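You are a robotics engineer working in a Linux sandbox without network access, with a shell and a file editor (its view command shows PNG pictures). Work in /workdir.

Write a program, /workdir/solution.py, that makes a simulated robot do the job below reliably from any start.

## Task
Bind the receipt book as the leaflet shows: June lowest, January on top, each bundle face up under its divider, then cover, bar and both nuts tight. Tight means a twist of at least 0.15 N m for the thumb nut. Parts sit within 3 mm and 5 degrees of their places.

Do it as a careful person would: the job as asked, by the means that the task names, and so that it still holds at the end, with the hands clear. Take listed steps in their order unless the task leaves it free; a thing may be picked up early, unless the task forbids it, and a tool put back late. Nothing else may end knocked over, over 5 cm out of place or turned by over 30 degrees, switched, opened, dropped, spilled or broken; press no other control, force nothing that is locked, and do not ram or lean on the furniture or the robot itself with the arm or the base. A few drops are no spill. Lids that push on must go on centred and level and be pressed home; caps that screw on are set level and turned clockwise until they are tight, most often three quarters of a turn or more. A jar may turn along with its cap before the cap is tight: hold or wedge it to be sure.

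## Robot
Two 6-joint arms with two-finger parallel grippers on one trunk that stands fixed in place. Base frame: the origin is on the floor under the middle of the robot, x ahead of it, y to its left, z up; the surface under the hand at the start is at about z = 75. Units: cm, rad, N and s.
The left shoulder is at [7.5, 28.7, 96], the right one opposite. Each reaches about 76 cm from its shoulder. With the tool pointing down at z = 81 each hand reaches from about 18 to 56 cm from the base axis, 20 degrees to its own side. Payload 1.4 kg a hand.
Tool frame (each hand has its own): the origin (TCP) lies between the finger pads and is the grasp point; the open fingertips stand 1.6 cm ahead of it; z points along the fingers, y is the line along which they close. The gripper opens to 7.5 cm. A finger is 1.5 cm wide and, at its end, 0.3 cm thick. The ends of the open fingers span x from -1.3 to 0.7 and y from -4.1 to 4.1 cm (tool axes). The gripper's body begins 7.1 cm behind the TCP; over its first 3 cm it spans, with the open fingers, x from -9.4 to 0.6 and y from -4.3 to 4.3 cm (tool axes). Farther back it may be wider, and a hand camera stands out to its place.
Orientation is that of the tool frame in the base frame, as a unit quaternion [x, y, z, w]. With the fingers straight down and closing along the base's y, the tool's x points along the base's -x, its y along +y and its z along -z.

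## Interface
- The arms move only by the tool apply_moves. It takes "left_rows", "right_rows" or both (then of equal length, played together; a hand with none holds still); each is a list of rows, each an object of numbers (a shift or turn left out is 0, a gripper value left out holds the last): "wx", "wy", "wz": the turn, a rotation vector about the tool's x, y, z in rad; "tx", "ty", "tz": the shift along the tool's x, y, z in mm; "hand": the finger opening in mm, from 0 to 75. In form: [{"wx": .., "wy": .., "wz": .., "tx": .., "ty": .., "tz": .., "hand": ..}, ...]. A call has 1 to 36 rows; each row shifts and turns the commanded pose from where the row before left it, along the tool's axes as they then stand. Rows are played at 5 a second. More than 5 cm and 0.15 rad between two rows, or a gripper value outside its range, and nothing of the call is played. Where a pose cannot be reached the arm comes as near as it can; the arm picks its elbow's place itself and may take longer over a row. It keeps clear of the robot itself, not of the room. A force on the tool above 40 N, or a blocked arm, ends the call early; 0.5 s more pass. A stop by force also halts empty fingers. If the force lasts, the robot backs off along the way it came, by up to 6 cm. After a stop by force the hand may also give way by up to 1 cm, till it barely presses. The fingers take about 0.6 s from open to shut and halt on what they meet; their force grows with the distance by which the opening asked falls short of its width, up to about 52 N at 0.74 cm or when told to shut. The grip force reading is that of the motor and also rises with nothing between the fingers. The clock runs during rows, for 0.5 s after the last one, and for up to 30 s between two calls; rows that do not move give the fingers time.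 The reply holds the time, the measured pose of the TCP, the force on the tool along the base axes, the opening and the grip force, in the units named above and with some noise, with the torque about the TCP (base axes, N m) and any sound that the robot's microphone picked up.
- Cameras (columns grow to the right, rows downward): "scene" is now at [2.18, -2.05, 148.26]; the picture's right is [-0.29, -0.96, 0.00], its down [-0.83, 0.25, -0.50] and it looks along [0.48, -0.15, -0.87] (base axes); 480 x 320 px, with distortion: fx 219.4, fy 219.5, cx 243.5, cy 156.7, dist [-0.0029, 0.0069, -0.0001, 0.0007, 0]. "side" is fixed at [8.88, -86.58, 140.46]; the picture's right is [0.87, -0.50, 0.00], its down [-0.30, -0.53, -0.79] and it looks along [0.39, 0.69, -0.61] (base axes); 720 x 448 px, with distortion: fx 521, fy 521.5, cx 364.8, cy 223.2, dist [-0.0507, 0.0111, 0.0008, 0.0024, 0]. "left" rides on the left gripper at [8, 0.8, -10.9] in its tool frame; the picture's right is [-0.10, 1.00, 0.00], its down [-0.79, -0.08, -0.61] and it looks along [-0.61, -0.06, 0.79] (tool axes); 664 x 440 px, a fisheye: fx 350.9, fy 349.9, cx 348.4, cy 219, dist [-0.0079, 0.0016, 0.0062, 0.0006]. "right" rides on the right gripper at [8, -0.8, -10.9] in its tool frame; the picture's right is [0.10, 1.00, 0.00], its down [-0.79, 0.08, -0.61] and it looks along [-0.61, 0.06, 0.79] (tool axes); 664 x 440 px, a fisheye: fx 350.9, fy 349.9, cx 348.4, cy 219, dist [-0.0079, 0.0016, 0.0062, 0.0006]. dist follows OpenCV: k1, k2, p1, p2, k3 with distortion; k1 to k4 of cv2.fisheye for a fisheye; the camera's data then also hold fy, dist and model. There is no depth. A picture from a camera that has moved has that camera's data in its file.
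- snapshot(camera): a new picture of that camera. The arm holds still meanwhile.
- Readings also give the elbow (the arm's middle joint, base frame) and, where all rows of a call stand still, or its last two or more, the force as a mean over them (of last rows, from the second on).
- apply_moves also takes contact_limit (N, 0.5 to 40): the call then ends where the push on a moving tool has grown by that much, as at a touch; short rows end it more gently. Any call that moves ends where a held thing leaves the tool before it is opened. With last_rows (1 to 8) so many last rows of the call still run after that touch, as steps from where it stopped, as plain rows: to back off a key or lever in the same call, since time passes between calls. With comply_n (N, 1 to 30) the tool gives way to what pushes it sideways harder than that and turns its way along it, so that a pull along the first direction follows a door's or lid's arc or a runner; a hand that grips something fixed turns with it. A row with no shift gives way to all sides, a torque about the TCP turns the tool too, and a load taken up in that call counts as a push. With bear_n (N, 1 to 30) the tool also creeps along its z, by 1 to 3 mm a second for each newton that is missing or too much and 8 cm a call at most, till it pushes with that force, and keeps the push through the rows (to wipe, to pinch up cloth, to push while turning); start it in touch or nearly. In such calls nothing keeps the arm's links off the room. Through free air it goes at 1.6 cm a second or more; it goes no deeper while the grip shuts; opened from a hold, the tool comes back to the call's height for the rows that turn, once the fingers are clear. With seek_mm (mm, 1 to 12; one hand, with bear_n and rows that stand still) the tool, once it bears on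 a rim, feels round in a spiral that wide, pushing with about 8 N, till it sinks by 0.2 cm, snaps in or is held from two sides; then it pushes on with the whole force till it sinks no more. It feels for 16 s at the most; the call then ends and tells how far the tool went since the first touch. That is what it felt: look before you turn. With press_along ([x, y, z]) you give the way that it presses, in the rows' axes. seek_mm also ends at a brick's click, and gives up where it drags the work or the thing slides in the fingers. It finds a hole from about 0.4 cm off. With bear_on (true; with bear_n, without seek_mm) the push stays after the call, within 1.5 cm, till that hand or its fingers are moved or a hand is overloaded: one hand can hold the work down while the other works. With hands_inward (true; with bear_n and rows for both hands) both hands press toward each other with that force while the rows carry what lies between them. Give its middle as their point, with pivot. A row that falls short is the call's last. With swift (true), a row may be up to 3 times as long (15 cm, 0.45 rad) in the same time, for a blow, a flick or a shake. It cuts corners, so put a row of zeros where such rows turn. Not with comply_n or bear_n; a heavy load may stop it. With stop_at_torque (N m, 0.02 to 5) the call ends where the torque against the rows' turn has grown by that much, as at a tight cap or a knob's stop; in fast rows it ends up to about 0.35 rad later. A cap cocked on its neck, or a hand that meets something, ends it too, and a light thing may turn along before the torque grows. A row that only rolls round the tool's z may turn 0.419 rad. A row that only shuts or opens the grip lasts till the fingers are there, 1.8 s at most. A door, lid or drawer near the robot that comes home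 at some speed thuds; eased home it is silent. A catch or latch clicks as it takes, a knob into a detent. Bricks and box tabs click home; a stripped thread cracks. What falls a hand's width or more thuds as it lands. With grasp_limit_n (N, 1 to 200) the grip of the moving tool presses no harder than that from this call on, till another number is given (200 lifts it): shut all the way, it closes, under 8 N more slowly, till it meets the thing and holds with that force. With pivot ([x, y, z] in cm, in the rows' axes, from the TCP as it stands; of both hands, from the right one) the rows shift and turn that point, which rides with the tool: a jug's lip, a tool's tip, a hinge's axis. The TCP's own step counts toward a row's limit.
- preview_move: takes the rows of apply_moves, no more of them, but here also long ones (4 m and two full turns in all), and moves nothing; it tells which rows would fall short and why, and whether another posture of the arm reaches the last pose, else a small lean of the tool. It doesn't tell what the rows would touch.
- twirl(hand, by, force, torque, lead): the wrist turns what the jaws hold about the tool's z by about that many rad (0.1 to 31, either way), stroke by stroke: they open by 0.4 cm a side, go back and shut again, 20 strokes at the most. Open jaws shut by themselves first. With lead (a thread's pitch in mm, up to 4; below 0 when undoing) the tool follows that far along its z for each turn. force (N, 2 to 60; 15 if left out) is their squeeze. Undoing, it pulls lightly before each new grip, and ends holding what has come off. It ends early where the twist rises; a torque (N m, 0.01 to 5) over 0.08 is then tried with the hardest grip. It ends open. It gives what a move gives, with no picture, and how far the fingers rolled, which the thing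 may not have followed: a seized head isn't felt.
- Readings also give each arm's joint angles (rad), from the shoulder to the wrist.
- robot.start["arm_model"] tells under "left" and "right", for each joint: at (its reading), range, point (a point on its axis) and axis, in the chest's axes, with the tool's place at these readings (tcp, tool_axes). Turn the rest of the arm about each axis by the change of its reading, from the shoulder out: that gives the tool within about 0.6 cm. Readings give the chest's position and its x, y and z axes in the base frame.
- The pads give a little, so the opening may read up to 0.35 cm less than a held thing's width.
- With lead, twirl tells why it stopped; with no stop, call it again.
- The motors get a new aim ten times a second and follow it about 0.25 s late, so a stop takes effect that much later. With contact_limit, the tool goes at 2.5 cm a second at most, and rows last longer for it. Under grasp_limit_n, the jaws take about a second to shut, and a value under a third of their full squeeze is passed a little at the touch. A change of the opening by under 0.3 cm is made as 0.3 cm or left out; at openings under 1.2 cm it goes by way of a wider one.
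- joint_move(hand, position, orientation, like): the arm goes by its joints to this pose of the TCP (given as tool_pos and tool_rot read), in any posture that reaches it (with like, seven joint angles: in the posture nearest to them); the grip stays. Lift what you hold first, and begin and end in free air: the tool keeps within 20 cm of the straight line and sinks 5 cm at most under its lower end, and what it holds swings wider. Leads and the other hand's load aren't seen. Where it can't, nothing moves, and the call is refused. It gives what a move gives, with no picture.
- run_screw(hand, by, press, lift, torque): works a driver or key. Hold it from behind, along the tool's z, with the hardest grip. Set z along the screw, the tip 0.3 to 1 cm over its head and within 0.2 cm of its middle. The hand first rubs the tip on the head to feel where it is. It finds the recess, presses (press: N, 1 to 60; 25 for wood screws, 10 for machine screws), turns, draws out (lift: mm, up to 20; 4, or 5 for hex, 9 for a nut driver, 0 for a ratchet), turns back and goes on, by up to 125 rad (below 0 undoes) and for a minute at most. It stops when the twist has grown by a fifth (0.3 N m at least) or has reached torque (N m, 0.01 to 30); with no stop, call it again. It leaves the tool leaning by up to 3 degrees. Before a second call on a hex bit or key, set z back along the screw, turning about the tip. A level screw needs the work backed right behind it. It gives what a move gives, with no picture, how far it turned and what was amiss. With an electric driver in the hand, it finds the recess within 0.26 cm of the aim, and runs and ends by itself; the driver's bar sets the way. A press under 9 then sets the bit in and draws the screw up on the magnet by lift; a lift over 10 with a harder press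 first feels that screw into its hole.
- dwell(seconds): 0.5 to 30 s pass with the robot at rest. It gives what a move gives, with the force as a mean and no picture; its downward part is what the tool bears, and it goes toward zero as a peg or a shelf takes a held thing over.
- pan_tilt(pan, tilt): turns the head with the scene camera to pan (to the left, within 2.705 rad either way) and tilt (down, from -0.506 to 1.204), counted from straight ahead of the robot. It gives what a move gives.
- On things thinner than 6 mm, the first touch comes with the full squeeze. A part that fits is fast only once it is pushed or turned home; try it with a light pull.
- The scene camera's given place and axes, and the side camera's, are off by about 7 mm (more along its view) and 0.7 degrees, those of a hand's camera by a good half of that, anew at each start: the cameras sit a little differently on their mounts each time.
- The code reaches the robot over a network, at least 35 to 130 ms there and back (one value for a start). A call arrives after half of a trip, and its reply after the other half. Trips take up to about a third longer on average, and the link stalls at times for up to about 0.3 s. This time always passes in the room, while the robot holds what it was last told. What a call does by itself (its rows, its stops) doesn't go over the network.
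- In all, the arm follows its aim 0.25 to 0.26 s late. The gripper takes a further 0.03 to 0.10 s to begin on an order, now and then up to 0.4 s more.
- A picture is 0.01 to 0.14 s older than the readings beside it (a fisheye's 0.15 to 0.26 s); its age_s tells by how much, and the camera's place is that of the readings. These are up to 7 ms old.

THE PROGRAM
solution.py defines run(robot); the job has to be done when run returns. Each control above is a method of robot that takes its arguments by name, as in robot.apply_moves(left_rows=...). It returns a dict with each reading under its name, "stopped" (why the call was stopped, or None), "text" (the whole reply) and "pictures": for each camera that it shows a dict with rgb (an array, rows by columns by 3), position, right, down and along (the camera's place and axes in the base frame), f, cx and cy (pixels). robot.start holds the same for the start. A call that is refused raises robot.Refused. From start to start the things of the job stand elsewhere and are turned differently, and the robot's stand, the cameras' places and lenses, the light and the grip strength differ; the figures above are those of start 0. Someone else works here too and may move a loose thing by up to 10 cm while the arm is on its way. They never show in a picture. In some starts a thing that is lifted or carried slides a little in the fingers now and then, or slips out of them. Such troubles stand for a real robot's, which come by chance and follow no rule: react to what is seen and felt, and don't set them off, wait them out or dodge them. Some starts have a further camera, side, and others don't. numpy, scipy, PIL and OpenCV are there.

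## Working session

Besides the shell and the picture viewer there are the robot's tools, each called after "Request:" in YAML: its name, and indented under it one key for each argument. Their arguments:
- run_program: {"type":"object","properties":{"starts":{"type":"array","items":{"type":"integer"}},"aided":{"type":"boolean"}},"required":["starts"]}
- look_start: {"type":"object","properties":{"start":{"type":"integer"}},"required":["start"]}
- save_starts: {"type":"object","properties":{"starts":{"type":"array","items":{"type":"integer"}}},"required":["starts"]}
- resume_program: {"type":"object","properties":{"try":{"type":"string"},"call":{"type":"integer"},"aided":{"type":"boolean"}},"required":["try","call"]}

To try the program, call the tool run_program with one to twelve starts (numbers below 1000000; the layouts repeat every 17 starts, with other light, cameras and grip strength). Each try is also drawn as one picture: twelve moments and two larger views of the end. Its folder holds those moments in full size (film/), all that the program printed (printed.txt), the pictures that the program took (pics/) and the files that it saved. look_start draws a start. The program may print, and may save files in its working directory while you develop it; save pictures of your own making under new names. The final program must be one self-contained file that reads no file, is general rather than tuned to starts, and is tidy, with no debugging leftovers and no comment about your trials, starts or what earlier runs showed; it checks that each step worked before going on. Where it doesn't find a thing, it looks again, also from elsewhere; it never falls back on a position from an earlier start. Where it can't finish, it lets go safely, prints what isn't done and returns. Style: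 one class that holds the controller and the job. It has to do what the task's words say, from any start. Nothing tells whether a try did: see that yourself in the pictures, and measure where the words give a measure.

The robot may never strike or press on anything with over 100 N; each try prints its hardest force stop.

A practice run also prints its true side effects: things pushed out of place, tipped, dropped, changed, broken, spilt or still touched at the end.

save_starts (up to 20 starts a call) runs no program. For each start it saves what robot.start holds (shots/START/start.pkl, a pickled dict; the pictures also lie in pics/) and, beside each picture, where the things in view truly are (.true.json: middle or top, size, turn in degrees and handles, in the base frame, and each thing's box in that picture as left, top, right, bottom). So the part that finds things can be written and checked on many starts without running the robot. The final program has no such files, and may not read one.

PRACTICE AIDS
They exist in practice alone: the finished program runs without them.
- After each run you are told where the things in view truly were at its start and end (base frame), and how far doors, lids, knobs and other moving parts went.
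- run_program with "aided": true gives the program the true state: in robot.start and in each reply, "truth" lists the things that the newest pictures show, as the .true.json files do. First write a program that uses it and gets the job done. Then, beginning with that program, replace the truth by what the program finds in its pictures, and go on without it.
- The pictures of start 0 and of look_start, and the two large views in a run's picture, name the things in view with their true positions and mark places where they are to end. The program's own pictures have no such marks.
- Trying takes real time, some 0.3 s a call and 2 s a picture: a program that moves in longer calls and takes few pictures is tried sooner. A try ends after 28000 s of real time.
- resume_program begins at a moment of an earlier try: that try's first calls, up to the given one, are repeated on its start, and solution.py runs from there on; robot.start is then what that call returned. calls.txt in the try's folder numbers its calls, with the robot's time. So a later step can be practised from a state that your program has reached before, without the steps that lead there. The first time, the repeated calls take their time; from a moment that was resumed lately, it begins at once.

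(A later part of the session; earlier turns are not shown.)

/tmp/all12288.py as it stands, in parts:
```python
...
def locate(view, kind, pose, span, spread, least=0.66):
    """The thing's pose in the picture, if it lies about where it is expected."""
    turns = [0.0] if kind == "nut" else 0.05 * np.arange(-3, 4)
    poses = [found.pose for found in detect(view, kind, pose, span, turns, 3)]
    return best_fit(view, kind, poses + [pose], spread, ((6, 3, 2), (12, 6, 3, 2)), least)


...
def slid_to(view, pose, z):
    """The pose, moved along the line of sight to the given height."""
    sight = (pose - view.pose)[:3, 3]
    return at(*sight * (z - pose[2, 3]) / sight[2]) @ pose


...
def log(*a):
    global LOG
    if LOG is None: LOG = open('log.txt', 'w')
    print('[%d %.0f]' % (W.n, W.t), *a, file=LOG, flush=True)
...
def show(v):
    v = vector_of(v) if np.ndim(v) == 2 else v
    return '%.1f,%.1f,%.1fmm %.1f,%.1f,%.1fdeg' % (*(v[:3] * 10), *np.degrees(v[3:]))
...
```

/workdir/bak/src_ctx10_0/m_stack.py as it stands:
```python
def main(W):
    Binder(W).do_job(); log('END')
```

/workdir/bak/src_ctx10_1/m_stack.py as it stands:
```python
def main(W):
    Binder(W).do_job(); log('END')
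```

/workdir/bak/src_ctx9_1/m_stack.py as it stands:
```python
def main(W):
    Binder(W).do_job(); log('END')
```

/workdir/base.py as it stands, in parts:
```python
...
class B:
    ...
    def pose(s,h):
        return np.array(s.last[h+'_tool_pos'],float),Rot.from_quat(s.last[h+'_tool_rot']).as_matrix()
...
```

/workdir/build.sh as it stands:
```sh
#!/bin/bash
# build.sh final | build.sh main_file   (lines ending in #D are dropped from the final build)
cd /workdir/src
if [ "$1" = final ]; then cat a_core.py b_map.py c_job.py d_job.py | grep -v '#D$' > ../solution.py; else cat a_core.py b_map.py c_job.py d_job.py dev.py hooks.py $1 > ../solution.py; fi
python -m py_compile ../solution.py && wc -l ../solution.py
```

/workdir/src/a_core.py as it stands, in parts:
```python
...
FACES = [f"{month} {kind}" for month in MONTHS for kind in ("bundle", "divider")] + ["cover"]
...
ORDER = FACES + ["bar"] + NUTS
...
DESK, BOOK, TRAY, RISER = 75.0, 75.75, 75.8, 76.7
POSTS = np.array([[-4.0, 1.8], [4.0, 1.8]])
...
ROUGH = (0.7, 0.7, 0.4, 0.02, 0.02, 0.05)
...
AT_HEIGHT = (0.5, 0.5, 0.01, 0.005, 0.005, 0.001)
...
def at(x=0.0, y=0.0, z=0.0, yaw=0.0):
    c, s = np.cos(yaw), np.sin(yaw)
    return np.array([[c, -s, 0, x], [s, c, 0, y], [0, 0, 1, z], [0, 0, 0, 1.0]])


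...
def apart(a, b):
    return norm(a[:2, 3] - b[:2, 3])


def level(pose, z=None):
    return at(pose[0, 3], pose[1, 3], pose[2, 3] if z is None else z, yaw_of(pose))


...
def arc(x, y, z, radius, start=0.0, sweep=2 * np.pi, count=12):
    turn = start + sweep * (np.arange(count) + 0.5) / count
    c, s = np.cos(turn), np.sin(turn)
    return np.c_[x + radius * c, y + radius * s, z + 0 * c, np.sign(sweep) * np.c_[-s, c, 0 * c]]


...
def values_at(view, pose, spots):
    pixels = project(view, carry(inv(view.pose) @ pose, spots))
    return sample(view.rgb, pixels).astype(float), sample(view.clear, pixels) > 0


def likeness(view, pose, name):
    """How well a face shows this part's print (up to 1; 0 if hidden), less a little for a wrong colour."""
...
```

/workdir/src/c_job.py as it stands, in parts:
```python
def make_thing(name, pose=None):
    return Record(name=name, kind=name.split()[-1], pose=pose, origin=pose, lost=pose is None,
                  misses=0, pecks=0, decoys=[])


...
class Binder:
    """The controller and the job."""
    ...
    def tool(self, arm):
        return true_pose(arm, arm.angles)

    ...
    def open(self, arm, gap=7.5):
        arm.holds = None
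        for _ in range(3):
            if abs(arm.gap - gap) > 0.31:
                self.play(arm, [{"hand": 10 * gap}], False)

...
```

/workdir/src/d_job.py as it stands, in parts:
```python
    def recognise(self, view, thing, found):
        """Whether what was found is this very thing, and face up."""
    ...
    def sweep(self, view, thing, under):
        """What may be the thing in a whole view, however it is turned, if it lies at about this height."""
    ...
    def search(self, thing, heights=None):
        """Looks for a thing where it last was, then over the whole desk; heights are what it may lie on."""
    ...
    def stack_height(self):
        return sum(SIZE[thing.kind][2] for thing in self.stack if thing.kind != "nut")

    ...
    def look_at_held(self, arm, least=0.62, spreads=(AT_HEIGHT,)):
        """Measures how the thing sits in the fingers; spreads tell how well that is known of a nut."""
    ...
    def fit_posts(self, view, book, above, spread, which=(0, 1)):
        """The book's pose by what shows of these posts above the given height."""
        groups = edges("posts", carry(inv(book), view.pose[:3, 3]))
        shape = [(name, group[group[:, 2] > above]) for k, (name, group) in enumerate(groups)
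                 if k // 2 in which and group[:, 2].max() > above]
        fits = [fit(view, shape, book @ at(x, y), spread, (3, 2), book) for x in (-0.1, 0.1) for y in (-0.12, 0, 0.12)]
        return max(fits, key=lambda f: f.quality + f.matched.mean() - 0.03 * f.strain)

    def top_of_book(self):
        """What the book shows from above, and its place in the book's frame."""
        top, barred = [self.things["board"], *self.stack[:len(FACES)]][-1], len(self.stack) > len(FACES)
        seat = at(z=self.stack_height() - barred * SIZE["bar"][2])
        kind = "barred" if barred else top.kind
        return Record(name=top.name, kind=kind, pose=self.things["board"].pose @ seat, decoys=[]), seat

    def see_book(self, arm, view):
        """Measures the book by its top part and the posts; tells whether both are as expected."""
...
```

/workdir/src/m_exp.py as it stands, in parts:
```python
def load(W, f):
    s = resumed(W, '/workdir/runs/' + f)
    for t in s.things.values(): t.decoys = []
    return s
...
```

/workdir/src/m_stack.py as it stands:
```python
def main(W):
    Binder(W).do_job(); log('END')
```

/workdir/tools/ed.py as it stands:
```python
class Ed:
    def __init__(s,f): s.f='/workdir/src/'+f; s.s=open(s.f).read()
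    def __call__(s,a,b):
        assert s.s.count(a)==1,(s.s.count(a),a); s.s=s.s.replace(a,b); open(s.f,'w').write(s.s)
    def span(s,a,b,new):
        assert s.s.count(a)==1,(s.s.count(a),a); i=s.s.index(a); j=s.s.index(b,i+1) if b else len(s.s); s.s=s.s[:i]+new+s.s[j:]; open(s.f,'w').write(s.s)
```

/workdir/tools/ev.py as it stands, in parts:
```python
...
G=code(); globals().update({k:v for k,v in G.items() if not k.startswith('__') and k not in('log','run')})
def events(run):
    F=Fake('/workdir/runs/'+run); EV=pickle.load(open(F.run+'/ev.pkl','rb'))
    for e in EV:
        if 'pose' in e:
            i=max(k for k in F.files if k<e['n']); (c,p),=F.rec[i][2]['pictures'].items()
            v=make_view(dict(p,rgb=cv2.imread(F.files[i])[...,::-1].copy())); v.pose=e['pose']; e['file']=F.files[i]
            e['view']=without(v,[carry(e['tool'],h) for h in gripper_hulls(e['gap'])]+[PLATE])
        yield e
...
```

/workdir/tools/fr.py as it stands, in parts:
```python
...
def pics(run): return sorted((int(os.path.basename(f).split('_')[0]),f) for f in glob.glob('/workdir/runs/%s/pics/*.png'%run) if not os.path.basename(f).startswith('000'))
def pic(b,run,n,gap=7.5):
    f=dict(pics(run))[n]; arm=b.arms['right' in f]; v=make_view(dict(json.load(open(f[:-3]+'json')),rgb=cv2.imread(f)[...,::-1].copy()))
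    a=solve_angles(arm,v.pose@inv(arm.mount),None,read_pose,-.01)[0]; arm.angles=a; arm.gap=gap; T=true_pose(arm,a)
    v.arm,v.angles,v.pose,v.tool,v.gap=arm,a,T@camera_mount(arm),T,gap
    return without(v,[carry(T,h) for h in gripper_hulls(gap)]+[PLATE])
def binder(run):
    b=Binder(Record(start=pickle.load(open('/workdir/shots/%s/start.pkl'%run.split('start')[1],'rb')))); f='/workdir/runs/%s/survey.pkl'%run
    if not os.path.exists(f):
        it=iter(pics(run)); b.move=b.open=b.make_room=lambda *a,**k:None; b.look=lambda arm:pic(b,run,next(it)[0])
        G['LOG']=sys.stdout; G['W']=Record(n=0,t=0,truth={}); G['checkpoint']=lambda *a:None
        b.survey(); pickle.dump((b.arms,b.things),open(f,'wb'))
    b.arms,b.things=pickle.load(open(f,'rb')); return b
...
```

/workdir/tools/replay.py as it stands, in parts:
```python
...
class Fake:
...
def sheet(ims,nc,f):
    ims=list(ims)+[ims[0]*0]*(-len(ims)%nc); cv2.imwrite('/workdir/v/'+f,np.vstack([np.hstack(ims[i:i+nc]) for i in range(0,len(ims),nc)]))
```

Request:
save_starts:
  starts: [117,122,124,125,126,127,128,129,130,131,132,133,134,135,112,113,114,115,116,119]

```text
shots/117: start.pkl, pics/000_scene.true.json, pics/000_right.true.json, pics/000_left.true.json, pics/000_side.true.json
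shots/122: start.pkl, pics/000_scene.true.json, pics/000_right.true.json, pics/000_left.true.json, pics/000_side.true.json
shots/124: start.pkl, pics/000_scene.true.json, pics/000_right.true.json, pics/000_left.true.json, pics/000_side.true.json
shots/125: start.pkl, pics/000_scene.true.json, pics/000_right.true.json, pics/000_left.true.json, pics/000_side.true.json
shots/126: start.pkl, pics/000_scene.true.json, pics/000_right.true.json, pics/000_left.true.json, pics/000_side.true.json
shots/127: start.pkl, pics/000_scene.true.json, pics/000_right.true.json, pics/000_left.true.json, pics/000_side.true.json
shots/128: start.pkl, pics/000_scene.true.json, pics/000_right.true.json, pics/000_left.true.json, pics/000_side.true.json
shots/129: start.pkl, pics/000_scene.true.json, pics/000_right.true.json, pics/000_left.true.json, pics/000_side.true.json
shots/130: start.pkl, pics/000_scene.true.json, pics/000_right.true.json, pics/000_left.true.json, pics/000_side.true.json
shots/131: start.pkl, pics/000_scene.true.json, pics/000_right.true.json, pics/000_left.true.json, pics/000_side.true.json
shots/132: start.pkl, pics/000_scene.true.json, pics/000_right.true.json, pics/000_left.true.json, pics/000_side.true.json
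shots/133: start.pkl, pics/000_scene.true.json, pics/000_right.true.json, pics/000_left.true.json, pics/000_side.true.json
shots/134: start.pkl, pics/000_scene.true.json, pics/000_right.true.json, pics/000_left.true.json, pics/000_side.true.json
shots/135: start.pkl, pics/000_scene.true.json, pics/000_right.true.json, pics/000_left.true.json, pics/000_side.true.json
shots/112: start.pkl, pics/000_scene.true.json, pics/000_right.true.json, pics/000_left.true.json, pics/000_side.true.json
shots/113: start.pkl, pics/000_scene.true.json, pics/000_right.true.json, pics/000_left.true.json, pics/000_side.true.json
shots/114: start.pkl, pics/000_scene.true.json, pics/000_right.true.json, pics/000_left.true.json, pics/000_side.true.json
shots/115: start.pkl, pics/000_scene.true.json, pics/000_right.true.json, pics/000_left.true.json, pics/000_side.true.json
shots/116: start.pkl, pics/000_scene.true.json, pics/000_right.true.json, pics/000_left.true.json, pics/000_side.true.json
shots/119: start.pkl, pics/000_scene.true.json, pics/000_right.true.json, pics/000_left.true.json, pics/000_side.true.json
```

View /workdir/v/ends.png

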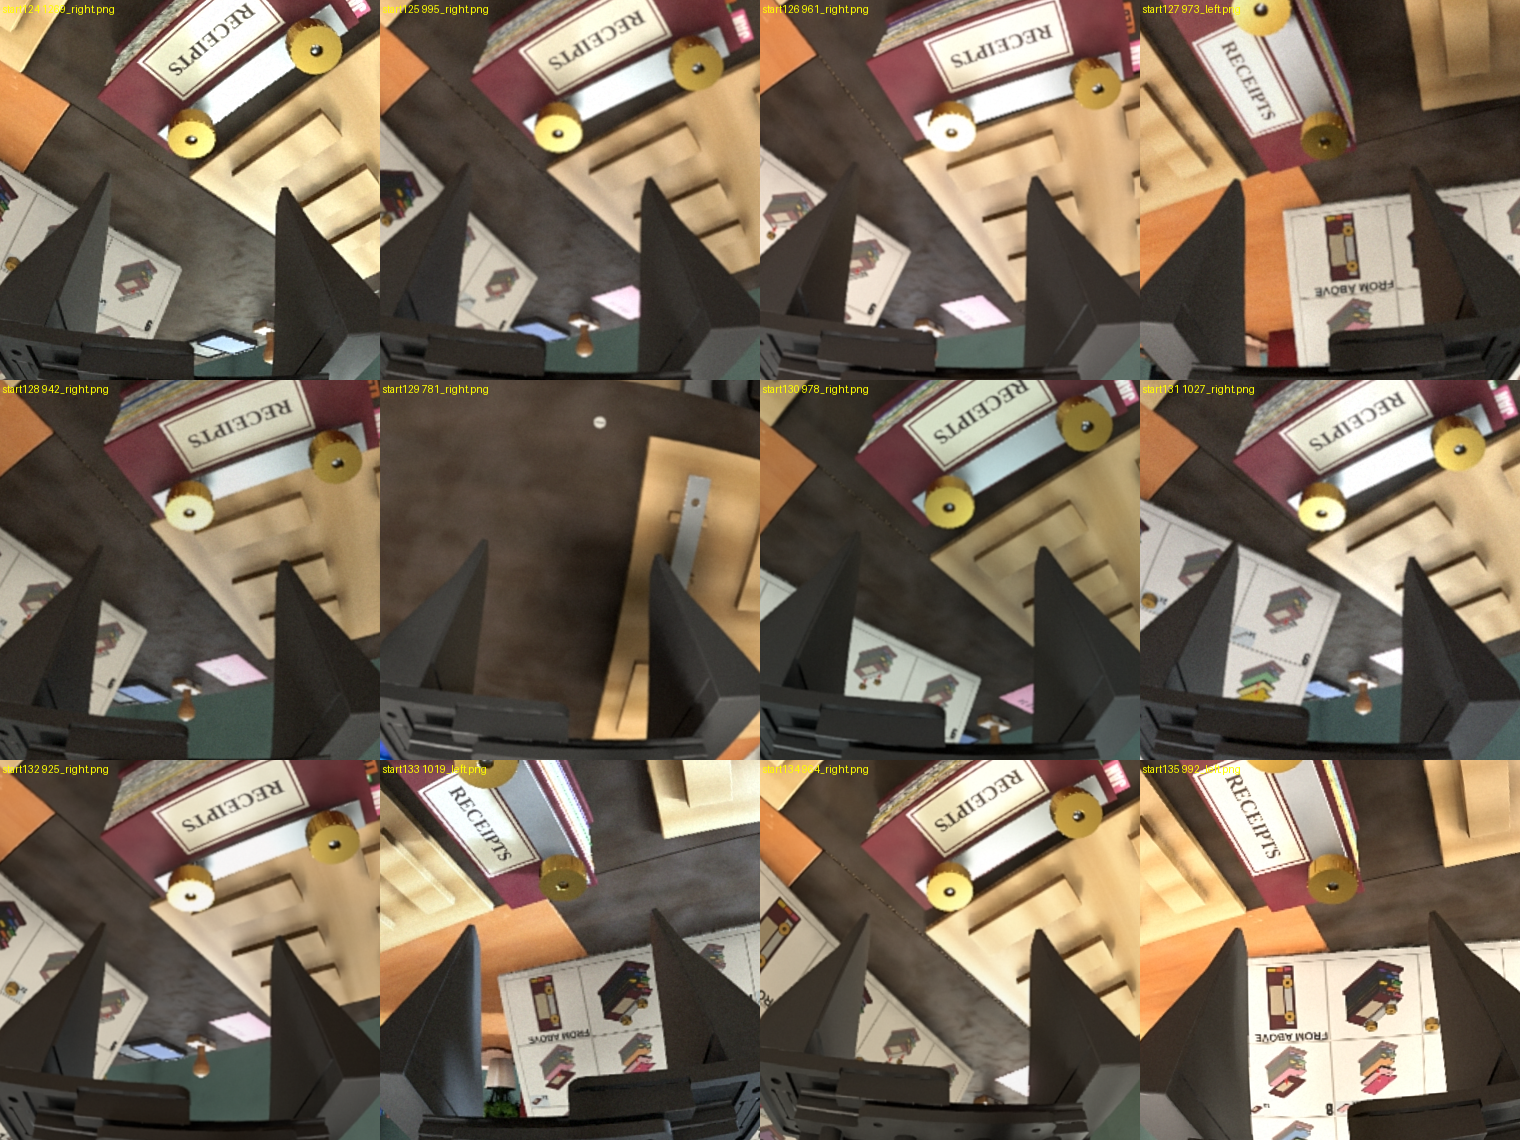

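```bash
cd /workdir; ./build.sh m_stack.py; cd tools; cat > y1.py <<'E'
from fr import *
run='028_start129'; b=binder(run)
G['LOG']=sys.stdout; G['W']=Record(n=0,t=0,truth={})
b.stack=[b.things.setdefault(n,make_thing(n)) for n in FACES]
print(show(b.things['board'].pose)); ims=[]
for n in (601,605,608,611,615,619):
    v=pic(b,run,n); top,seat=b.top_of_book()
    f=locate(v,'cover',top.pose,2.0,ROUGH,0.2)
    im=v.rgb[...,::-1].copy()
    if f:
        book=slid_to(v,level(f.pose),BOOK+seat[2,3])@inv(seat)
        p=b.fit_posts(v,book,b.stack_height()+.1,(0.25,0.2,0.1,0.001,0.001,0.015))
        print(n,'q %.2f w %.2f seen %.2f'%(f.quality,f.worst,f.seen),show(inv(top.pose)@f.pose),'posts %.2f'%p.quality,'like %.2f'%likeness(v,f.pose,'cover'))
    im=cv2.resize(im,None,fx=2,fy=2,interpolation=cv2.INTER_CUBIC)
    if f:
        for q,m in zip(f.pixels,f.matched): cv2.circle(im,tuple(int(x) for x in 2*q+.5),1,(0,255,0) if m else (0,0,255),-1)
    ims.append(im[:520,400:920])
sheet(ims,3,'a.png')
E
time python y1.py 2>&1 | tail -12
```

```text
1707 ../solution.py
[0 0] left errors/spread [-0.11 -0.33 -0.09  0.05 -0.23  0.9  -0.76  0.15 -0.1   0.19 -0.17 -0.22 -1.52  0.08  0.57 -0.31 -1.77  0.06 -0.18  0.12]
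[0 0] right errors/spread [-0.24 -0.48 -0.79  0.52 -0.18  0.17 -0.82  0.36  0.1  -0.19 -0.01 -0.42 -0.76 -0.18 -0.36  0.39 -1.97 -0.75  0.35 -0.08]
[0 0] missing ['cover', 'bar', 'far nut', 'near nut']
401.3,-71.8,756.7mm -0.2,-0.1,-0.2deg
601 q 0.65 w 0.17 seen 1.00 3.3,1.8,-0.9mm 0.4,-0.6,0.5deg posts 0.75 like 0.89
605 q 0.64 w 0.25 seen 1.00 1.3,0.3,1.9mm -0.9,-0.7,0.3deg posts 0.95 like 0.85
608 q 0.65 w 0.00 seen 1.00 1.8,2.2,0.1mm -0.2,0.0,0.7deg posts 0.78 like 0.83
611 q 0.68 w 0.08 seen 1.00 2.0,1.6,0.6mm -0.0,-0.1,0.7deg posts 0.82 like 0.84
615 q 0.65 w 0.33 seen 0.88 -0.3,2.6,3.7mm -0.1,0.3,0.4deg posts 0.82 like 0.89
619 q 0.61 w 0.32 seen 0.83 -0.7,-0.4,4.6mm -0.1,-0.3,0.4deg posts 0.79 like 0.84
real	0m27.860s
user	0m27.821s
sys	0m0.356s
```

View /workdir/v/a.png

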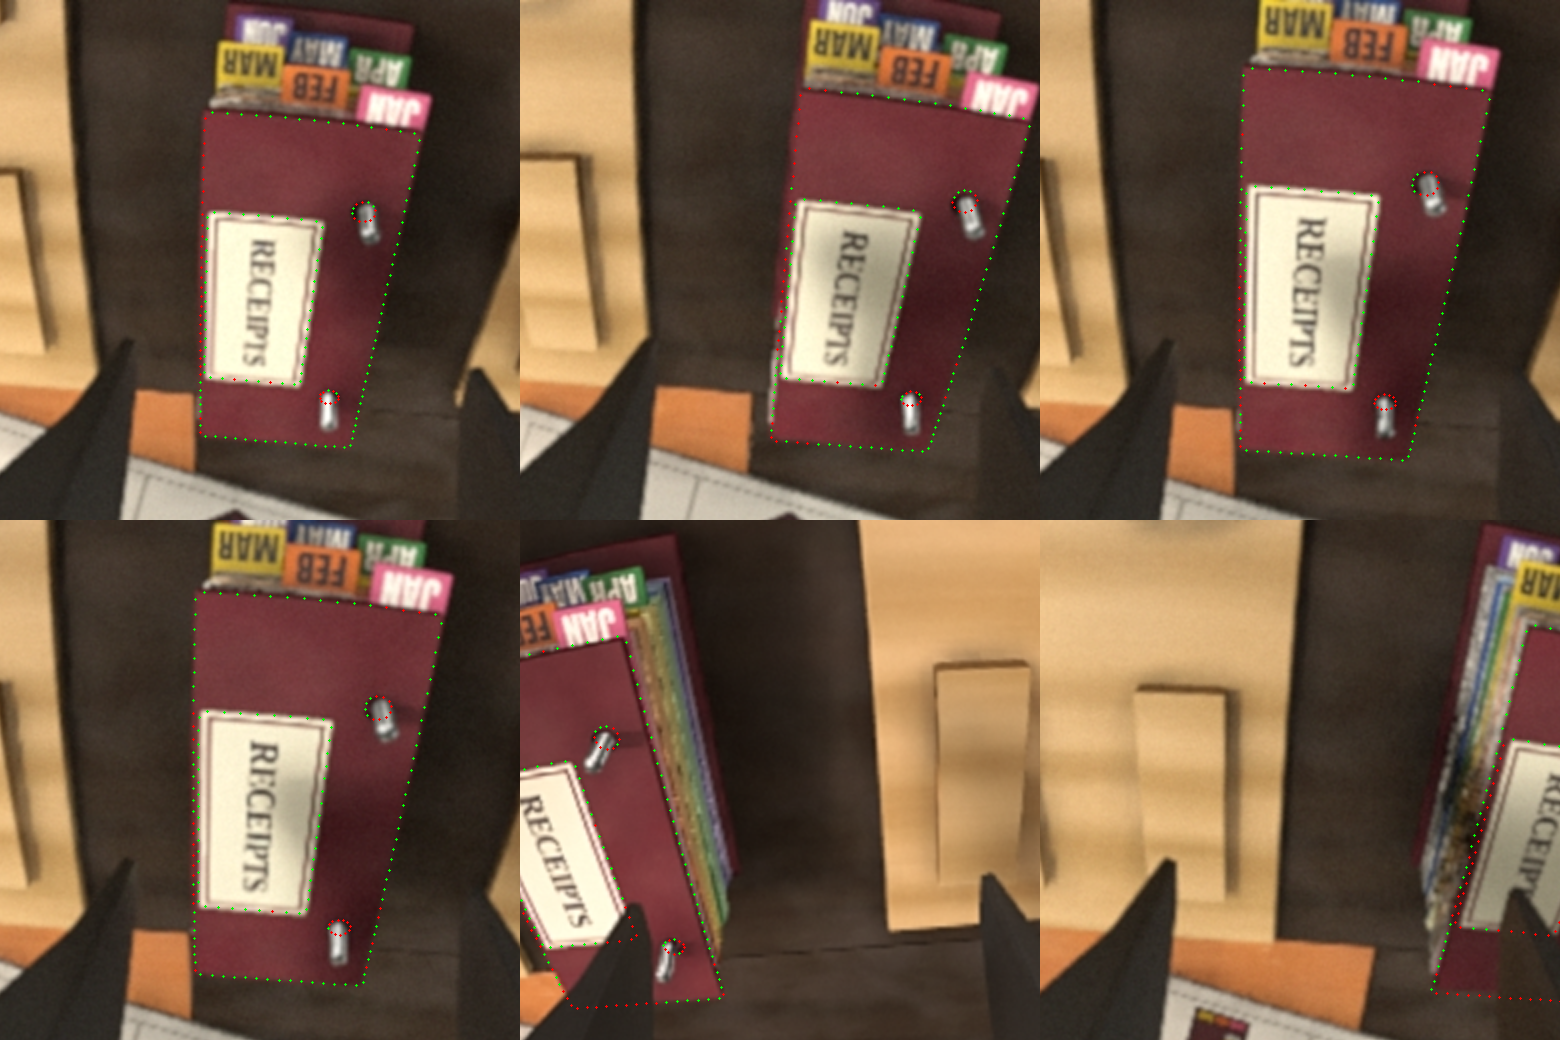

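```bash
cd /workdir; sed -n '/^def edges/,/^def gripper_hulls/p' src/a_core.py | sed -n '24,48p'; cd tools; cat > y2.py <<'E'
import glob,re,collections,numpy as np
S=collections.defaultdict(list)
for f in glob.glob('/workdir/runs/01[89]_start*/log.txt')+glob.glob('/workdir/runs/02[04]_start*/log.txt'):
    kind=None; top='board'; prev=''
    for l in open(f):
        m=re.search(r'== (?:\w+ )?(bundle|divider|cover|bar|nut) ',l)
        if m and 'slide' not in l: kind=m.group(1)
        m=re.search(r'threaded (\S+) posts q (\S+)',l)
        if m: top=kind; S['threaded posts '+kind].append(float(m.group(2))); S['threaded depth '+kind].append(-float(m.group(1)))
        m=re.search(r'book \w+ top q (\S+) w \S+ posts q (\S+)',l)
        if m: S['book top '+top].append(float(m.group(1))); S['book posts '+top].append(float(m.group(2)))
        if 'NOT SEEN' in l: S['book top '+top].append(0)
        m=re.search(r'held .* q (\S+) w',l)
        if m: S['held %s %s'%('down' if re.search('down|stirred',prev) else 'hover',kind)].append(float(m.group(1)))
        if 'not sit right' in l: S['held %s %s'%('down' if re.search('down|stirred',prev) else 'hover',kind)].append(0)
        m=re.search(r'tip q (\S+)',l)
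        if m: S['tip'].append(float(m.group(1)))
        m=re.search(r'inspect True.* q (\S+)',l)
        if m: S['nut inspect'].append(float(m.group(1)))
        prev=l
for k in sorted(S):
    a=np.array(S[k]); print('%-26s n %4d zero %3d'%(k,len(a),(a==0).sum()),np.sort(a[a!=0])[:7],'p10 %.2f med %.2f'%tuple(np.percentile(a[a!=0],[10,50])) if a.any() else '')
E
python y2.py
```

```text
        cover, bar = edges("cover", UP), rectangle(-5.5, 3.5, 0.9, 2.7, SIZE["bar"][2])
        return cover[:3] + cover[-1:] + [("side", np.vstack(bar[1::2]))]
    box = corners(kind)
    (x0, y0, bottom), (x1, y1, _) = box.min(0), box.max(0)
    groups = [("side", side) for side in rectangle(x0, x1, y0, y1)]
    if kind != "sheet":
        groups += [("foot", foot[::2]) for foot in rectangle(x0, x1, y0, y1, bottom)
                   if np.cross(foot[0, 3:], UP) @ (eye - foot[0, :3]) * -bottom > 0.006 * eye @ eye]
    if kind != "board":
        groups += [("hole", arc(x, 0 if kind == "bar" else y, 0, HOLE_RADIUS, 0, -2 * np.pi)) for x, y in POSTS]
    if kind in LABELS:
        groups.append(("label", np.vstack(rectangle(*LABELS[kind]))))
    return groups


@lru_cache(None)
def print_on(name):
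    """Spots on a part's face, and how bright its print makes them."""
    if name in LABELS:
        x, y = np.mgrid[-6.3:6.4:0.3, -2.6:(0.7 if name == "cover" else 2.7):0.3].reshape(2, -1)
        x0, x1, y0, y1 = LABELS[name]
        return np.c_[x, y, 0 * x], 1.0 * ((x0 < x) & (x < x1) & (y0 < y) & (y < y1))
    month, kind = name.split()
    letters, ink = [LETTERS[letter] for letter in month[:3].upper()], np.zeros((140, 240), np.float32)
    total = sum(width for width, _ in letters)
book posts bar             n   80 zero  80 [] 
book posts board           n   59 zero   0 [0.47 0.53 0.55 0.57 0.57 0.57 0.62] p10 0.61 med 0.78
book posts bundle          n  440 zero   0 [0.55 0.57 0.57 0.6  0.62 0.62 0.62] p10 0.72 med 0.82
book posts cover           n   53 zero   0 [0.62 0.62 0.65 0.65 0.65 0.65 0.68] p10 0.66 med 0.80
book posts divider         n  415 zero   0 [0.53 0.57 0.6  0.6  0.6  0.62 0.62] p10 0.70 med 0.82
book top bar               n   80 zero   0 [0.67 0.69 0.69 0.73 0.73 0.75 0.76] p10 0.76 med 0.84
book top board             n   62 zero   3 [0.81 0.84 0.85 0.86 0.86 0.86 0.86] p10 0.86 med 0.91
book top bundle            n  452 zero  12 [0.71 0.76 0.8  0.8  0.81 0.81 0.81] p10 0.85 med 0.90
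book top cover             n   53 zero   0 [0.74 0.76 0.77 0.77 0.77 0.78 0.78] p10 0.78 med 0.82
book top divider           n  422 zero   7 [0.67 0.68 0.69 0.69 0.7  0.7  0.7 ] p10 0.76 med 0.83
held down bar              n   31 zero   0 [0.67 0.69 0.7  0.72 0.72 0.73 0.76] p10 0.72 med 0.80
held down bundle           n  280 zero   0 [0.62 0.64 0.65 0.66 0.66 0.67 0.67] p10 0.71 med 0.79
held down cover            n   37 zero   0 [0.64 0.66 0.69 0.7  0.7  0.71 0.71] p10 0.70 med 0.75
held down divider          n  266 zero   0 [0.6  0.66 0.66 0.66 0.66 0.66 0.66] p10 0.69 med 0.75
held down nut              n   31 zero   2 [0.52 0.52 0.56 0.61 0.67 0.69 0.71] p10 0.60 med 0.77
held hover bar             n   37 zero   0 [0.78 0.79 0.8  0.8  0.82 0.84 0.84] p10 0.81 med 0.90
held hover bundle          n  356 zero   0 [0.69 0.71 0.73 0.74 0.75 0.76 0.76] p10 0.85 med 0.92
held hover cover           n   43 zero   0 [0.71 0.72 0.76 0.77 0.79 0.81 0.81] p10 0.79 med 0.86
held hover divider         n  285 zero   0 [0.67 0.73 0.74 0.74 0.74 0.74 0.75] p10 0.79 med 0.87
held hover nut             n   56 zero   0 [0.59 0.66 0.68 0.7  0.71 0.71 0.73] p10 0.72 med 0.83
nut inspect                n  172 zero   0 [0.61 0.61 0.62 0.66 0.66 0.69 0.72] p10 0.76 med 0.86
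threaded depth bar         n   32 zero   0 [0.57 0.58 0.61 0.62 0.63 0.63 0.64] p10 0.62 med 0.69
threaded depth bundle      n  265 zero   0 [1.08 1.13 1.15 1.17 1.17 1.19 1.21] p10 1.33 med 1.54
threaded depth cover       n   39 zero   0 [0.98 0.99 1.04 1.09 1.11 1.13 1.14] p10 1.11 med 1.31
threaded depth divider     n  262 zero   0 [0.89 0.99 1.09 1.14 1.15 1.18 1.18] p10 1.31 med 1.51
threaded posts bar         n   32 zero   0 [0.55 0.6  0.6  0.6  0.6  0.6  0.6 ] p10 0.60 med 0.70
threaded posts bundle      n  265 zero   0 [0.55 0.58 0.58 0.58 0.58 0.58 0.58] p10 0.65 med 0.71
threaded posts cover       n   39 zero   0 [0.62 0.64 0.64 0.64 0.66 0.67 0.67] p10 0.66 med 0.75
threaded posts divider     n  262 zero   0 [0.61 0.62 0.64 0.64 0.65 0.65 0.65] p10 0.69 med 0.75
tip                        n   56 zero   0 [0.38 0.5  0.5  0.5  0.56 0.62 0.62] p10 0.62 med 0.75
```

Request:
save_starts:
  starts: [118,120,121,123]

```text
shots/118: start.pkl, pics/000_scene.true.json, pics/000_right.true.json, pics/000_left.true.json, pics/000_side.true.json
shots/120: start.pkl, pics/000_scene.true.json, pics/000_right.true.json, pics/000_left.true.json, pics/000_side.true.json
shots/121: start.pkl, pics/000_scene.true.json, pics/000_right.true.json, pics/000_left.true.json, pics/000_side.true.json
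shots/123: start.pkl, pics/000_scene.true.json, pics/000_right.true.json, pics/000_left.true.json, pics/000_side.true.json
```

```bash
cd /workdir/tools; ls ../shots | tr '\n' ' '; cat > y3.py <<'E'
"""margins of inspect / sweep in final-build runs"""
from fr import *
import io,contextlib
from multiprocessing import Pool
def one(run):
    with contextlib.redirect_stdout(io.StringIO()): b=binder(run)
    B=b.things['board'].pose; J=b.things['April divider'].pose; M=b.things['March divider'].pose
    b.things.setdefault('cover',make_thing('cover',level(J@at(0,-8.4),77.1))); b.things['bar']=make_thing('bar',level(M@at(0,-8.4),77.1))
    out=[]; todo=FACES+['bar']; prev=[]
    for n,f in pics(run)[18:]:
        if not todo: break
        t=b.things[todo[0]]; d=json.load(open(f[:-3]+'json')); prev.append(n)
        if norm(np.array(d['position'])[:2]-t.pose[:2,3]-[-10,0])>9: continue
        v=pic(b,run,n)
        if apart(v.tool,t.pose)<7 and v.tool[2,3]<84.5 or todo[0] in FACES[:-1] and apart(v.tool,t.pose)<3:
            r=locate(v,t.kind,t.pose,1.5,ROUGH,.3); todo.pop(0); ex=None
            if r and t.kind=='bar':
                ex=0
                for x,_ in POSTS:
                    (hole,seen),(rim,_)=(values_at(v,r.pose,arc(x,0,0,k)[:,:3]) for k in (.17,.62))
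                    if seen.all(): ex=max(ex,norm(hole.mean(0)-rim.mean(0))/(norm(rim.std(0))+4))
            elif r: ex=likeness(v,r.pose,t.name)-max(likeness(v,r.pose,k) for k in todo[:-1]+['board'])
            out.append((run[-3:],t.name,n,r.quality if r else 0,ex))
    return out
if __name__=='__main__':
    runs=sorted(os.path.basename(d) for p in ('021','027','028') for d in glob.glob('/workdir/runs/%s_start*'%p) if os.path.exists('/workdir/shots/'+d.split('start')[1]))
    R=[x for o in Pool(2).map(one,runs,1) for x in o]; pickle.dump(R,open('/tmp/y3.pkl','wb')); print(len(runs))
    for name in FACES+['bar']:
        a=sorted((x for x in R if x[1]==name),key=lambda x:x[3]); e=sorted((x for x in a if x[4] is not None),key=lambda x:x[4])
        print('%-17s %d'%(name,len(a)),' '.join('%s:%d=%.2f'%(x[0],x[2],x[3]) for x in a[:4]),'|',' '.join('%s=%.2f'%(x[0],x[4]) for x in e[:3]))
E
sleep 20; time python y3.py
```

```text
0 1 10 103 105 107 11 110 112 113 114 115 116 117 118 119 12 120 121 122 123 124 125 126 127 128 129 13 130 131 132 133 134 135 14 15 16 17 18 19 2 20 21 22 23 24 25 26 27 28 3 4 5 6 7 8 9 28
June bundle       28 110:73=0.92 134:74=0.95 133:72=0.96 115:72=0.96 | 110=0.06 119=0.06 122=0.07
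June divider      28 124:109=0.88 105:113=0.90 119:110=0.90 131:109=0.90 | 115=0.55 122=0.64 110=0.66
May bundle        28 133:169=0.94 122:155=0.95 124:142=0.95 131:149=0.95 | 110=0.28 115=0.30 105=0.30
May divider       27 124:184=0.90 118:189=0.91 129:191=0.91 132:194=0.91 | 115=1.33 122=1.35 134=1.41
April bundle      27 115:238=0.86 110:231=0.88 122:250=0.92 114:240=0.93 | 110=0.16 119=0.17 122=0.18
April divider     27 129:304=0.87 121:298=0.87 134:264=0.88 125:285=0.89 | 115=1.06 133=1.23 131=1.27
March bundle      27 112:334=0.90 115:323=0.91 119:362=0.91 113:276=0.92 | 115=0.30 110=0.31 119=0.32
March divider     26 129:380=0.86 119:417=0.91 126:365=0.91 110:357=0.91 | 115=0.70 119=0.91 110=0.91
February bundle   26 131:436=0.88 132:380=0.89 105:436=0.92 124:395=0.93 | 119=0.26 110=0.26 115=0.39
February divider  26 135:478=0.83 129:451=0.88 117:419=0.88 115:431=0.89 | 115=1.41 133=1.62 110=1.62
January bundle    26 134:478=0.92 110:496=0.93 115:469=0.93 124:465=0.94 | 127=0.57 129=0.68 120=0.73
January divider   26 116:506=0.89 113:492=0.90 105:587=0.90 117:478=0.90 | 115=0.53 122=0.54 127=0.58
cover             26 119:593=0.84 112:548=0.85 115:541=0.85 132:526=0.86 | 120=0.11 130=0.11 119=0.14
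bar               25 125:618=0.89 130:559=0.90 135:617=0.91 120:632=0.91 | 126=6.46 133=12.37 125=13.12
real	6m9.236s
user	11m40.862s
sys	0m2.120s
```

```bash
cd /workdir; cat > tools/e25.py <<'E'
from ed import Ed
d=Ed('d_job.py')
d('found = locate(view, top.kind, top.pose, 2.0, ROUGH)','found = locate(view, top.kind, top.pose, 2.0, ROUGH, 0.52)')
d('def look_at_held(self, arm, least=0.62, spreads=(AT_HEIGHT,)):','def look_at_held(self, arm, enough=0.76, spreads=(AT_HEIGHT,)):')
d('least, trials = 0.5, product([0], (0, 0.35, -0.35), spreads)','trials = product([0], (0, 0.35, -0.35), spreads)')
d('found = locate(view, thing.kind, expected, 2.0, spread, least)','found = locate(view, thing.kind, expected, 2.0, spread, 0.5)')
d('best.quality > least + 0.14 and','best.quality > enough and')
d('view = self.look_at_held(arm, 0.5)','view = self.look_at_held(arm, 0.64)')
d('if post.quality < 0.4:','if post.quality < 0.3:')
d('''LOOSE, [(9, 5, 3, 2)], 0.72)
            if found and found.seen > 0.7 and self.recognise(view, thing, found):
                if found.worst > 0.4 or thing.name in FACES and likeness(view, found.pose, thing.name) > 0.65:
''','''LOOSE, [(9, 5, 3, 2)], 0.62)
            if found and found.seen > 0.7 and self.recognise(view, thing, found):
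                outlined = found.quality > 0.72 and found.worst > 0.4
                if outlined or thing.name in FACES and likeness(view, found.pose, thing.name) > 0.65:
''')
E
cd tools; python e25.py; cd ..; ./build.sh m_stack.py; cd tools; cat > y4.py <<'E'
"""see_book on recorded views: (a) degraded pictures must pass, (b) displaced expectations must be rejected or measured right"""
from ev import *
from multiprocessing import Pool
def one(run):
    rng=np.random.default_rng(1); b=Binder(Fake('/workdir/runs/'+run)); G['LOG']=open('/dev/null','w'); G['W']=Record(n=0,t=0,truth={}); out=[]
    E=[e for e in events(run) if e['ev']=='book']
    for e in E[::5]+E[-4:]:
        b.stack=[make_thing(n) for n in e['stack']]; v=e['view']; arm=b.arms[e['side']=='right']
        for mode in ('blur','moved','moved'):
            w=v; d=at()
            if mode=='blur': w=Record(**{**vars(v),'rgb':np.clip(cv2.GaussianBlur(v.rgb.astype(float),(0,0),.9)+rng.normal(0,2,v.rgb.shape),0,255).astype(np.uint8)})
            else: a=rng.uniform(0,7); r=rng.uniform(2.2,6); d=at(r*np.cos(a),r*np.sin(a),0,rng.normal(0,.15))
            b.things['board']=make_thing('board',e['book']@d); ok=b.see_book(arm,w)
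            out.append((run,e['n'],b.top_of_book()[0].kind,mode,ok,apart(b.things['board'].pose,e['book']),b.dbg[0].quality if ok else 0,b.dbg[1].quality if ok else 0))
    return out
R=[x for o in Pool(2).map(one,['019_start%d'%s for s in (51,68,40,44,36,37,45,52,56,59,67)],1) for x in o]
B=[x for x in R if x[3]=='blur']; print('blur',len(B),'rejected',sum(not x[4] for x in B),'lowest q',np.sort([x[6] for x in B])[:10],'largest shifts',np.sort([x[5] for x in B])[-5:])
M=[x for x in R if x[3]=='moved']; print('moved',len(M),'rejected',sum(not x[4] for x in M),'right',sum(x[4] and x[5]<.25 for x in M))
for x in M:
    if x[4] and x[5]>=.25: print('WRONG',x[:3],np.round(x[5:],2))
E
time python y4.py
```

```text
1708 ../solution.py
blur 96 rejected 0 lowest q [0.65 0.66 0.67 0.68 0.68 0.68 0.68 0.68 0.7  0.71] largest shifts [0.11 0.11 0.12 0.2  0.24]
moved 192 rejected 161 right 13
WRONG ('019_start68', 676, 'barred') [3.29 0.59 0.  ]
WRONG ('019_start68', 614, 'barred') [3.29 0.57 0.  ]
WRONG ('019_start40', 563, 'barred') [3.29 0.61 0.  ]
WRONG ('019_start40', 738, 'barred') [3.22 0.59 0.  ]
WRONG ('019_start44', 623, 'barred') [4.85 0.6  0.  ]
WRONG ('019_start36', 612, 'barred') [3.44 0.56 0.  ]
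WRONG ('019_start37', 712, 'barred') [5.16 0.57 0.  ]
WRONG ('019_start37', 712, 'barred') [3.42 0.6  0.  ]
WRONG ('019_start37', 643, 'barred') [3.34 0.56 0.  ]
WRONG ('019_start37', 712, 'barred') [3.39 0.61 0.  ]
WRONG ('019_start52', 836, 'barred') [3.36 0.58 0.  ]
WRONG ('019_start52', 637, 'barred') [3.51 0.53 0.  ]
WRONG ('019_start56', 758, 'barred') [3.26 0.6  0.  ]
WRONG ('019_start59', 576, 'barred') [3.37 0.57 0.  ]
WRONG ('019_start59', 738, 'barred') [3.35 0.62 0.  ]
WRONG ('019_start67', 760, 'barred') [3.24 0.55 0.  ]
WRONG ('019_start67', 608, 'barred') [3.48 0.56 0.  ]
WRONG ('019_start67', 760, 'barred') [3.25 0.56 0.  ]
real	0m23.781s
user	0m40.206s
sys	0m1.085s
```

```bash
cd /workdir; cat > tools/e26.py <<'E'
from ed import Ed
d=Ed('d_job.py')
d('''            book = posts.pose
        self.things["board"].pose, self.book_seen_by''','''            book = posts.pose
        elif likeness(view, found.pose, "cover") < 0.45:
            return False
        self.things["board"].pose, self.book_seen_by''')
E
cd tools; python e26.py; cd ..; ./build.sh m_stack.py; cd tools; sed -i "s/('blur','moved','moved')/('blur',)+('moved',)*6/" y4.py; python y4.py; cat > y5.py <<'E'
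from fr import *
import io,contextlib
from multiprocessing import Pool
def one(run):
    b=binder(run); G['LOG']=open('/dev/null','w'); G['W']=Record(n=0,t=0,truth={}); B=b.things['board'].pose; out=[]
    for n,f in pics(run):
        if n<520: continue
        d=json.load(open(f[:-3]+'json'))
        if abs(d['position'][1]-B[1,3])>4 or d['position'][2]<95: continue
        v=pic(b,run,n); p=(inv(B)@v.tool)[:3,3]
        if abs(p[0]+2.5)<1.2 and abs(p[1])<1 and abs(p[2]-12.9)<.25 or abs(p[0]+2.5)<1.2 and abs(p[1])<1 and abs(p[2]-12.5)<.15:
            b.stack=[make_thing(k) for k in ORDER[:13+(p[2]>12.65)]]; b.things['board'].pose=B; ok=b.see_book(v.arm,v)
            out.append('%s%d:%s q%.2f l%.2f'%('cb'[int(p[2]>12.65)],n,'ok' if ok else 'NO',b.dbg[0].quality,likeness(v,b.dbg[0].pose,'cover')))
    return run[-3:]+' '+' | '.join(out)
runs=sorted(os.path.basename(d) for p in ('021','027','028') for d in glob.glob('/workdir/runs/%s_start*'%p) if os.path.exists('/workdir/shots/'+d.split('start')[1]))
print('\n'.join(Pool(2).map(one,runs,1)))
E
python y5.py
```

```text
1710 ../solution.py
blur 96 rejected 0 lowest q [0.65 0.65 0.66 0.66 0.66 0.67 0.67 0.68 0.68 0.7 ] largest shifts [0.13 0.17 0.18 0.21 0.24]
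moved 576 rejected 535 right 31
WRONG ('019_start51', 60, 'board') [1.75 0.67 0.38]
WRONG ('019_start68', 60, 'board') [1.82 0.75 0.48]
WRONG ('019_start40', 59, 'board') [1.57 0.69 0.55]
WRONG ('019_start44', 60, 'board') [1.86 0.7  0.45]
WRONG ('019_start36', 60, 'board') [1.98 0.74 0.48]
WRONG ('019_start37', 60, 'board') [1.8  0.68 0.4 ]
WRONG ('019_start52', 60, 'board') [1.94 0.67 0.52]
WRONG ('019_start56', 60, 'board') [1.8  0.67 0.45]
WRONG ('019_start59', 59, 'board') [1.77 0.74 0.5 ]
WRONG ('019_start67', 59, 'board') [1.68 0.73 0.4 ]
103 
105 c650:ok q0.80 l0.86 | b675:ok q0.75 l0.85 | b706:ok q0.88 l0.81
107 
110 c569:ok q0.60 l-0.08 | c601:ok q0.85 l0.85 | b656:ok q0.82 l0.83
112 c574:ok q0.76 l0.86 | b654:ok q0.83 l0.80 | b829:ok q0.83 l0.81
113 c564:ok q0.81 l0.83 | b616:ok q0.79 l0.89
114 b625:ok q0.79 l0.89 | b672:ok q0.93 l0.81
115 c567:ok q0.82 l0.75 | b610:ok q0.88 l0.72 | b617:ok q0.84 l0.70
116 c562:ok q0.84 l0.88 | b603:ok q0.79 l0.90
117 b546:ok q0.73 l0.84 | b580:ok q0.86 l0.84
118 b542:ok q0.72 l0.88 | b601:ok q0.71 l0.88
119 b619:ok q0.74 l0.87 | b653:ok q0.92 l0.81 | b919:ok q0.89 l0.76
120 b616:ok q0.72 l0.82 | b694:ok q0.71 l0.84
121 b598:ok q0.76 l0.88 | b636:ok q0.85 l0.84 | b644:ok q0.80 l0.77 | b806:ok q0.84 l0.78
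122 c618:ok q0.82 l0.72 | b684:ok q0.88 l0.74
123 c595:ok q0.81 l0.86 | b657:ok q0.96 l0.84 | b664:ok q0.89 l0.84
124 b567:ok q0.73 l0.85 | b633:ok q0.80 l0.85 | b733:ok q0.80 l0.93 | b906:ok q0.75 l0.92 | b1110:ok q0.73 l0.85
125 c611:ok q0.75 l0.87 | c660:ok q0.77 l0.89 | b692:ok q0.81 l0.85 | b700:ok q0.85 l0.86 | b848:ok q0.69 l0.87
126 c577:ok q0.77 l0.89 | b624:ok q0.84 l0.91 | b632:ok q0.83 l0.87 | b801:ok q0.76 l0.88
127 c573:ok q0.78 l0.81 | b634:ok q0.87 l0.82 | b642:ok q0.83 l0.87 | b665:ok q0.82 l0.88
128 c579:ok q0.80 l0.88 | b625:ok q0.68 l0.87 | b635:ok q0.80 l0.87 | b790:ok q0.80 l0.82
129 b598:ok q0.70 l0.85
130 c543:ok q0.73 l0.82 | b611:ok q0.89 l0.86 | b666:ok q0.87 l0.86
131 c620:ok q0.80 l0.84 | b682:ok q0.85 l0.83
132 c551:ok q0.81 l0.86 | b602:ok q0.84 l0.84
133 b647:ok q0.72 l0.83 | b685:ok q0.87 l0.82
134 b575:ok q0.76 l0.84 | b609:ok q0.91 l0.79
135 b611:ok q0.76 l0.90 | b685:ok q0.90 l0.79
```

```bash
cd /workdir; cat > tools/e27.py <<'E'
from ed import Ed
d=Ed('d_job.py')
d('''        elif likeness(view, found.pose, "cover") < 0.45:
            return False
''','')
d('''            return False
        book = slid_to(view, level(found.pose)''','''            return False
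        if found.quality < 0.66 and likeness(view, found.pose, top.name) < 0.45:
            return False
        book = slid_to(view, level(found.pose)''')
d('found = locate(view, top.kind, top.pose, 2.0, ROUGH, 0.52)','found = locate(view, top.kind, top.pose, 4.0, ROUGH, 0.5)')
E
cd tools; python e27.py; cd ..; ./build.sh m_stack.py; cd tools; python y4.py; python y5.py | grep -E "NO|^129"; cat > y6.py <<'E'
from fr import *
run='028_start129'; b=binder(run); G['LOG']=sys.stdout; G['W']=Record(n=0,t=0,truth={})
b.stack=[b.things.setdefault(n,make_thing(n)) for n in FACES]; B=b.things['board'].pose
for n in (601,605,608):
    v=pic(b,run,n); b.things['board'].pose=B; b.see_book(v.arm,v)
top,_=b.top_of_book(); print([show(f.pose) for f in b.sweep(pic(b,run,611),top,top.pose[2,3]-.4)])
E
python y6.py
```

```text
1710 ../solution.py
blur 96 rejected 0 lowest q [0.65 0.65 0.66 0.66 0.66 0.67 0.67 0.68 0.68 0.7 ] largest shifts [0.13 0.17 0.18 0.21 0.24]
moved 576 rejected 179 right 390
WRONG ('019_start51', 60, 'board') [2.01 0.65 0.4 ]
WRONG ('019_start68', 60, 'board') [1.97 0.73 0.5 ]
WRONG ('019_start68', 614, 'barred') [3.07 0.66 0.  ]
WRONG ('019_start44', 60, 'board') [1.84 0.69 0.48]
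WRONG ('019_start36', 60, 'board') [1.95 0.74 0.5 ]
WRONG ('019_start37', 60, 'board') [1.8  0.68 0.38]
WRONG ('019_start52', 60, 'board') [1.91 0.67 0.52]
[0 0]    book right top q 0.65 w 0.17 posts q 0.75 w 0.70 top-in-book 2.0,-0.1,68.1mm 0.2,-0.7,0.6deg | 402.5,-69.7,757.8mm -0.0,-0.0,-0.3deg
[0 0]    book right top q 0.64 w 0.25 posts q 0.95 w 0.90 top-in-book -0.6,-0.1,70.6mm -1.1,-0.8,0.8deg | 403.1,-71.1,758.1mm 0.0,-0.0,-0.6deg
[0 0]    book right top q 0.65 w 0.00 posts q 0.78 w 0.65 top-in-book 0.8,-0.2,69.4mm -0.4,-0.1,0.6deg | 402.2,-69.2,757.3mm -0.0,0.0,-0.1deg
['403.2,-69.9,827.2mm -0.3,-0.2,0.6deg']
multiprocessing.pool.RemoteTraceback: 
"""
Traceback (most recent call last):
  File "/workdir/tools/y5.py", line 13, in one
    out.append('%s%d:%s q%.2f l%.2f'%('cb'[int(p[2]>12.65)],n,'ok' if ok else 'NO',b.dbg[0].quality,likeness(v,b.dbg[0].pose,'cover')))
                                                                                   ^^^^^
AttributeError: 'Binder' object has no attribute 'dbg'
"""

The above exception was the direct cause of the following exception:

Traceback (most recent call last):
  File "/workdir/tools/y5.py", line 16, in <module>
    print('\n'.join(Pool(2).map(one,runs,1)))
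                    ~~~~~~~~~~~^^^^^^^^^^^^
AttributeError: 'Binder' object has no attribute 'dbg'
```

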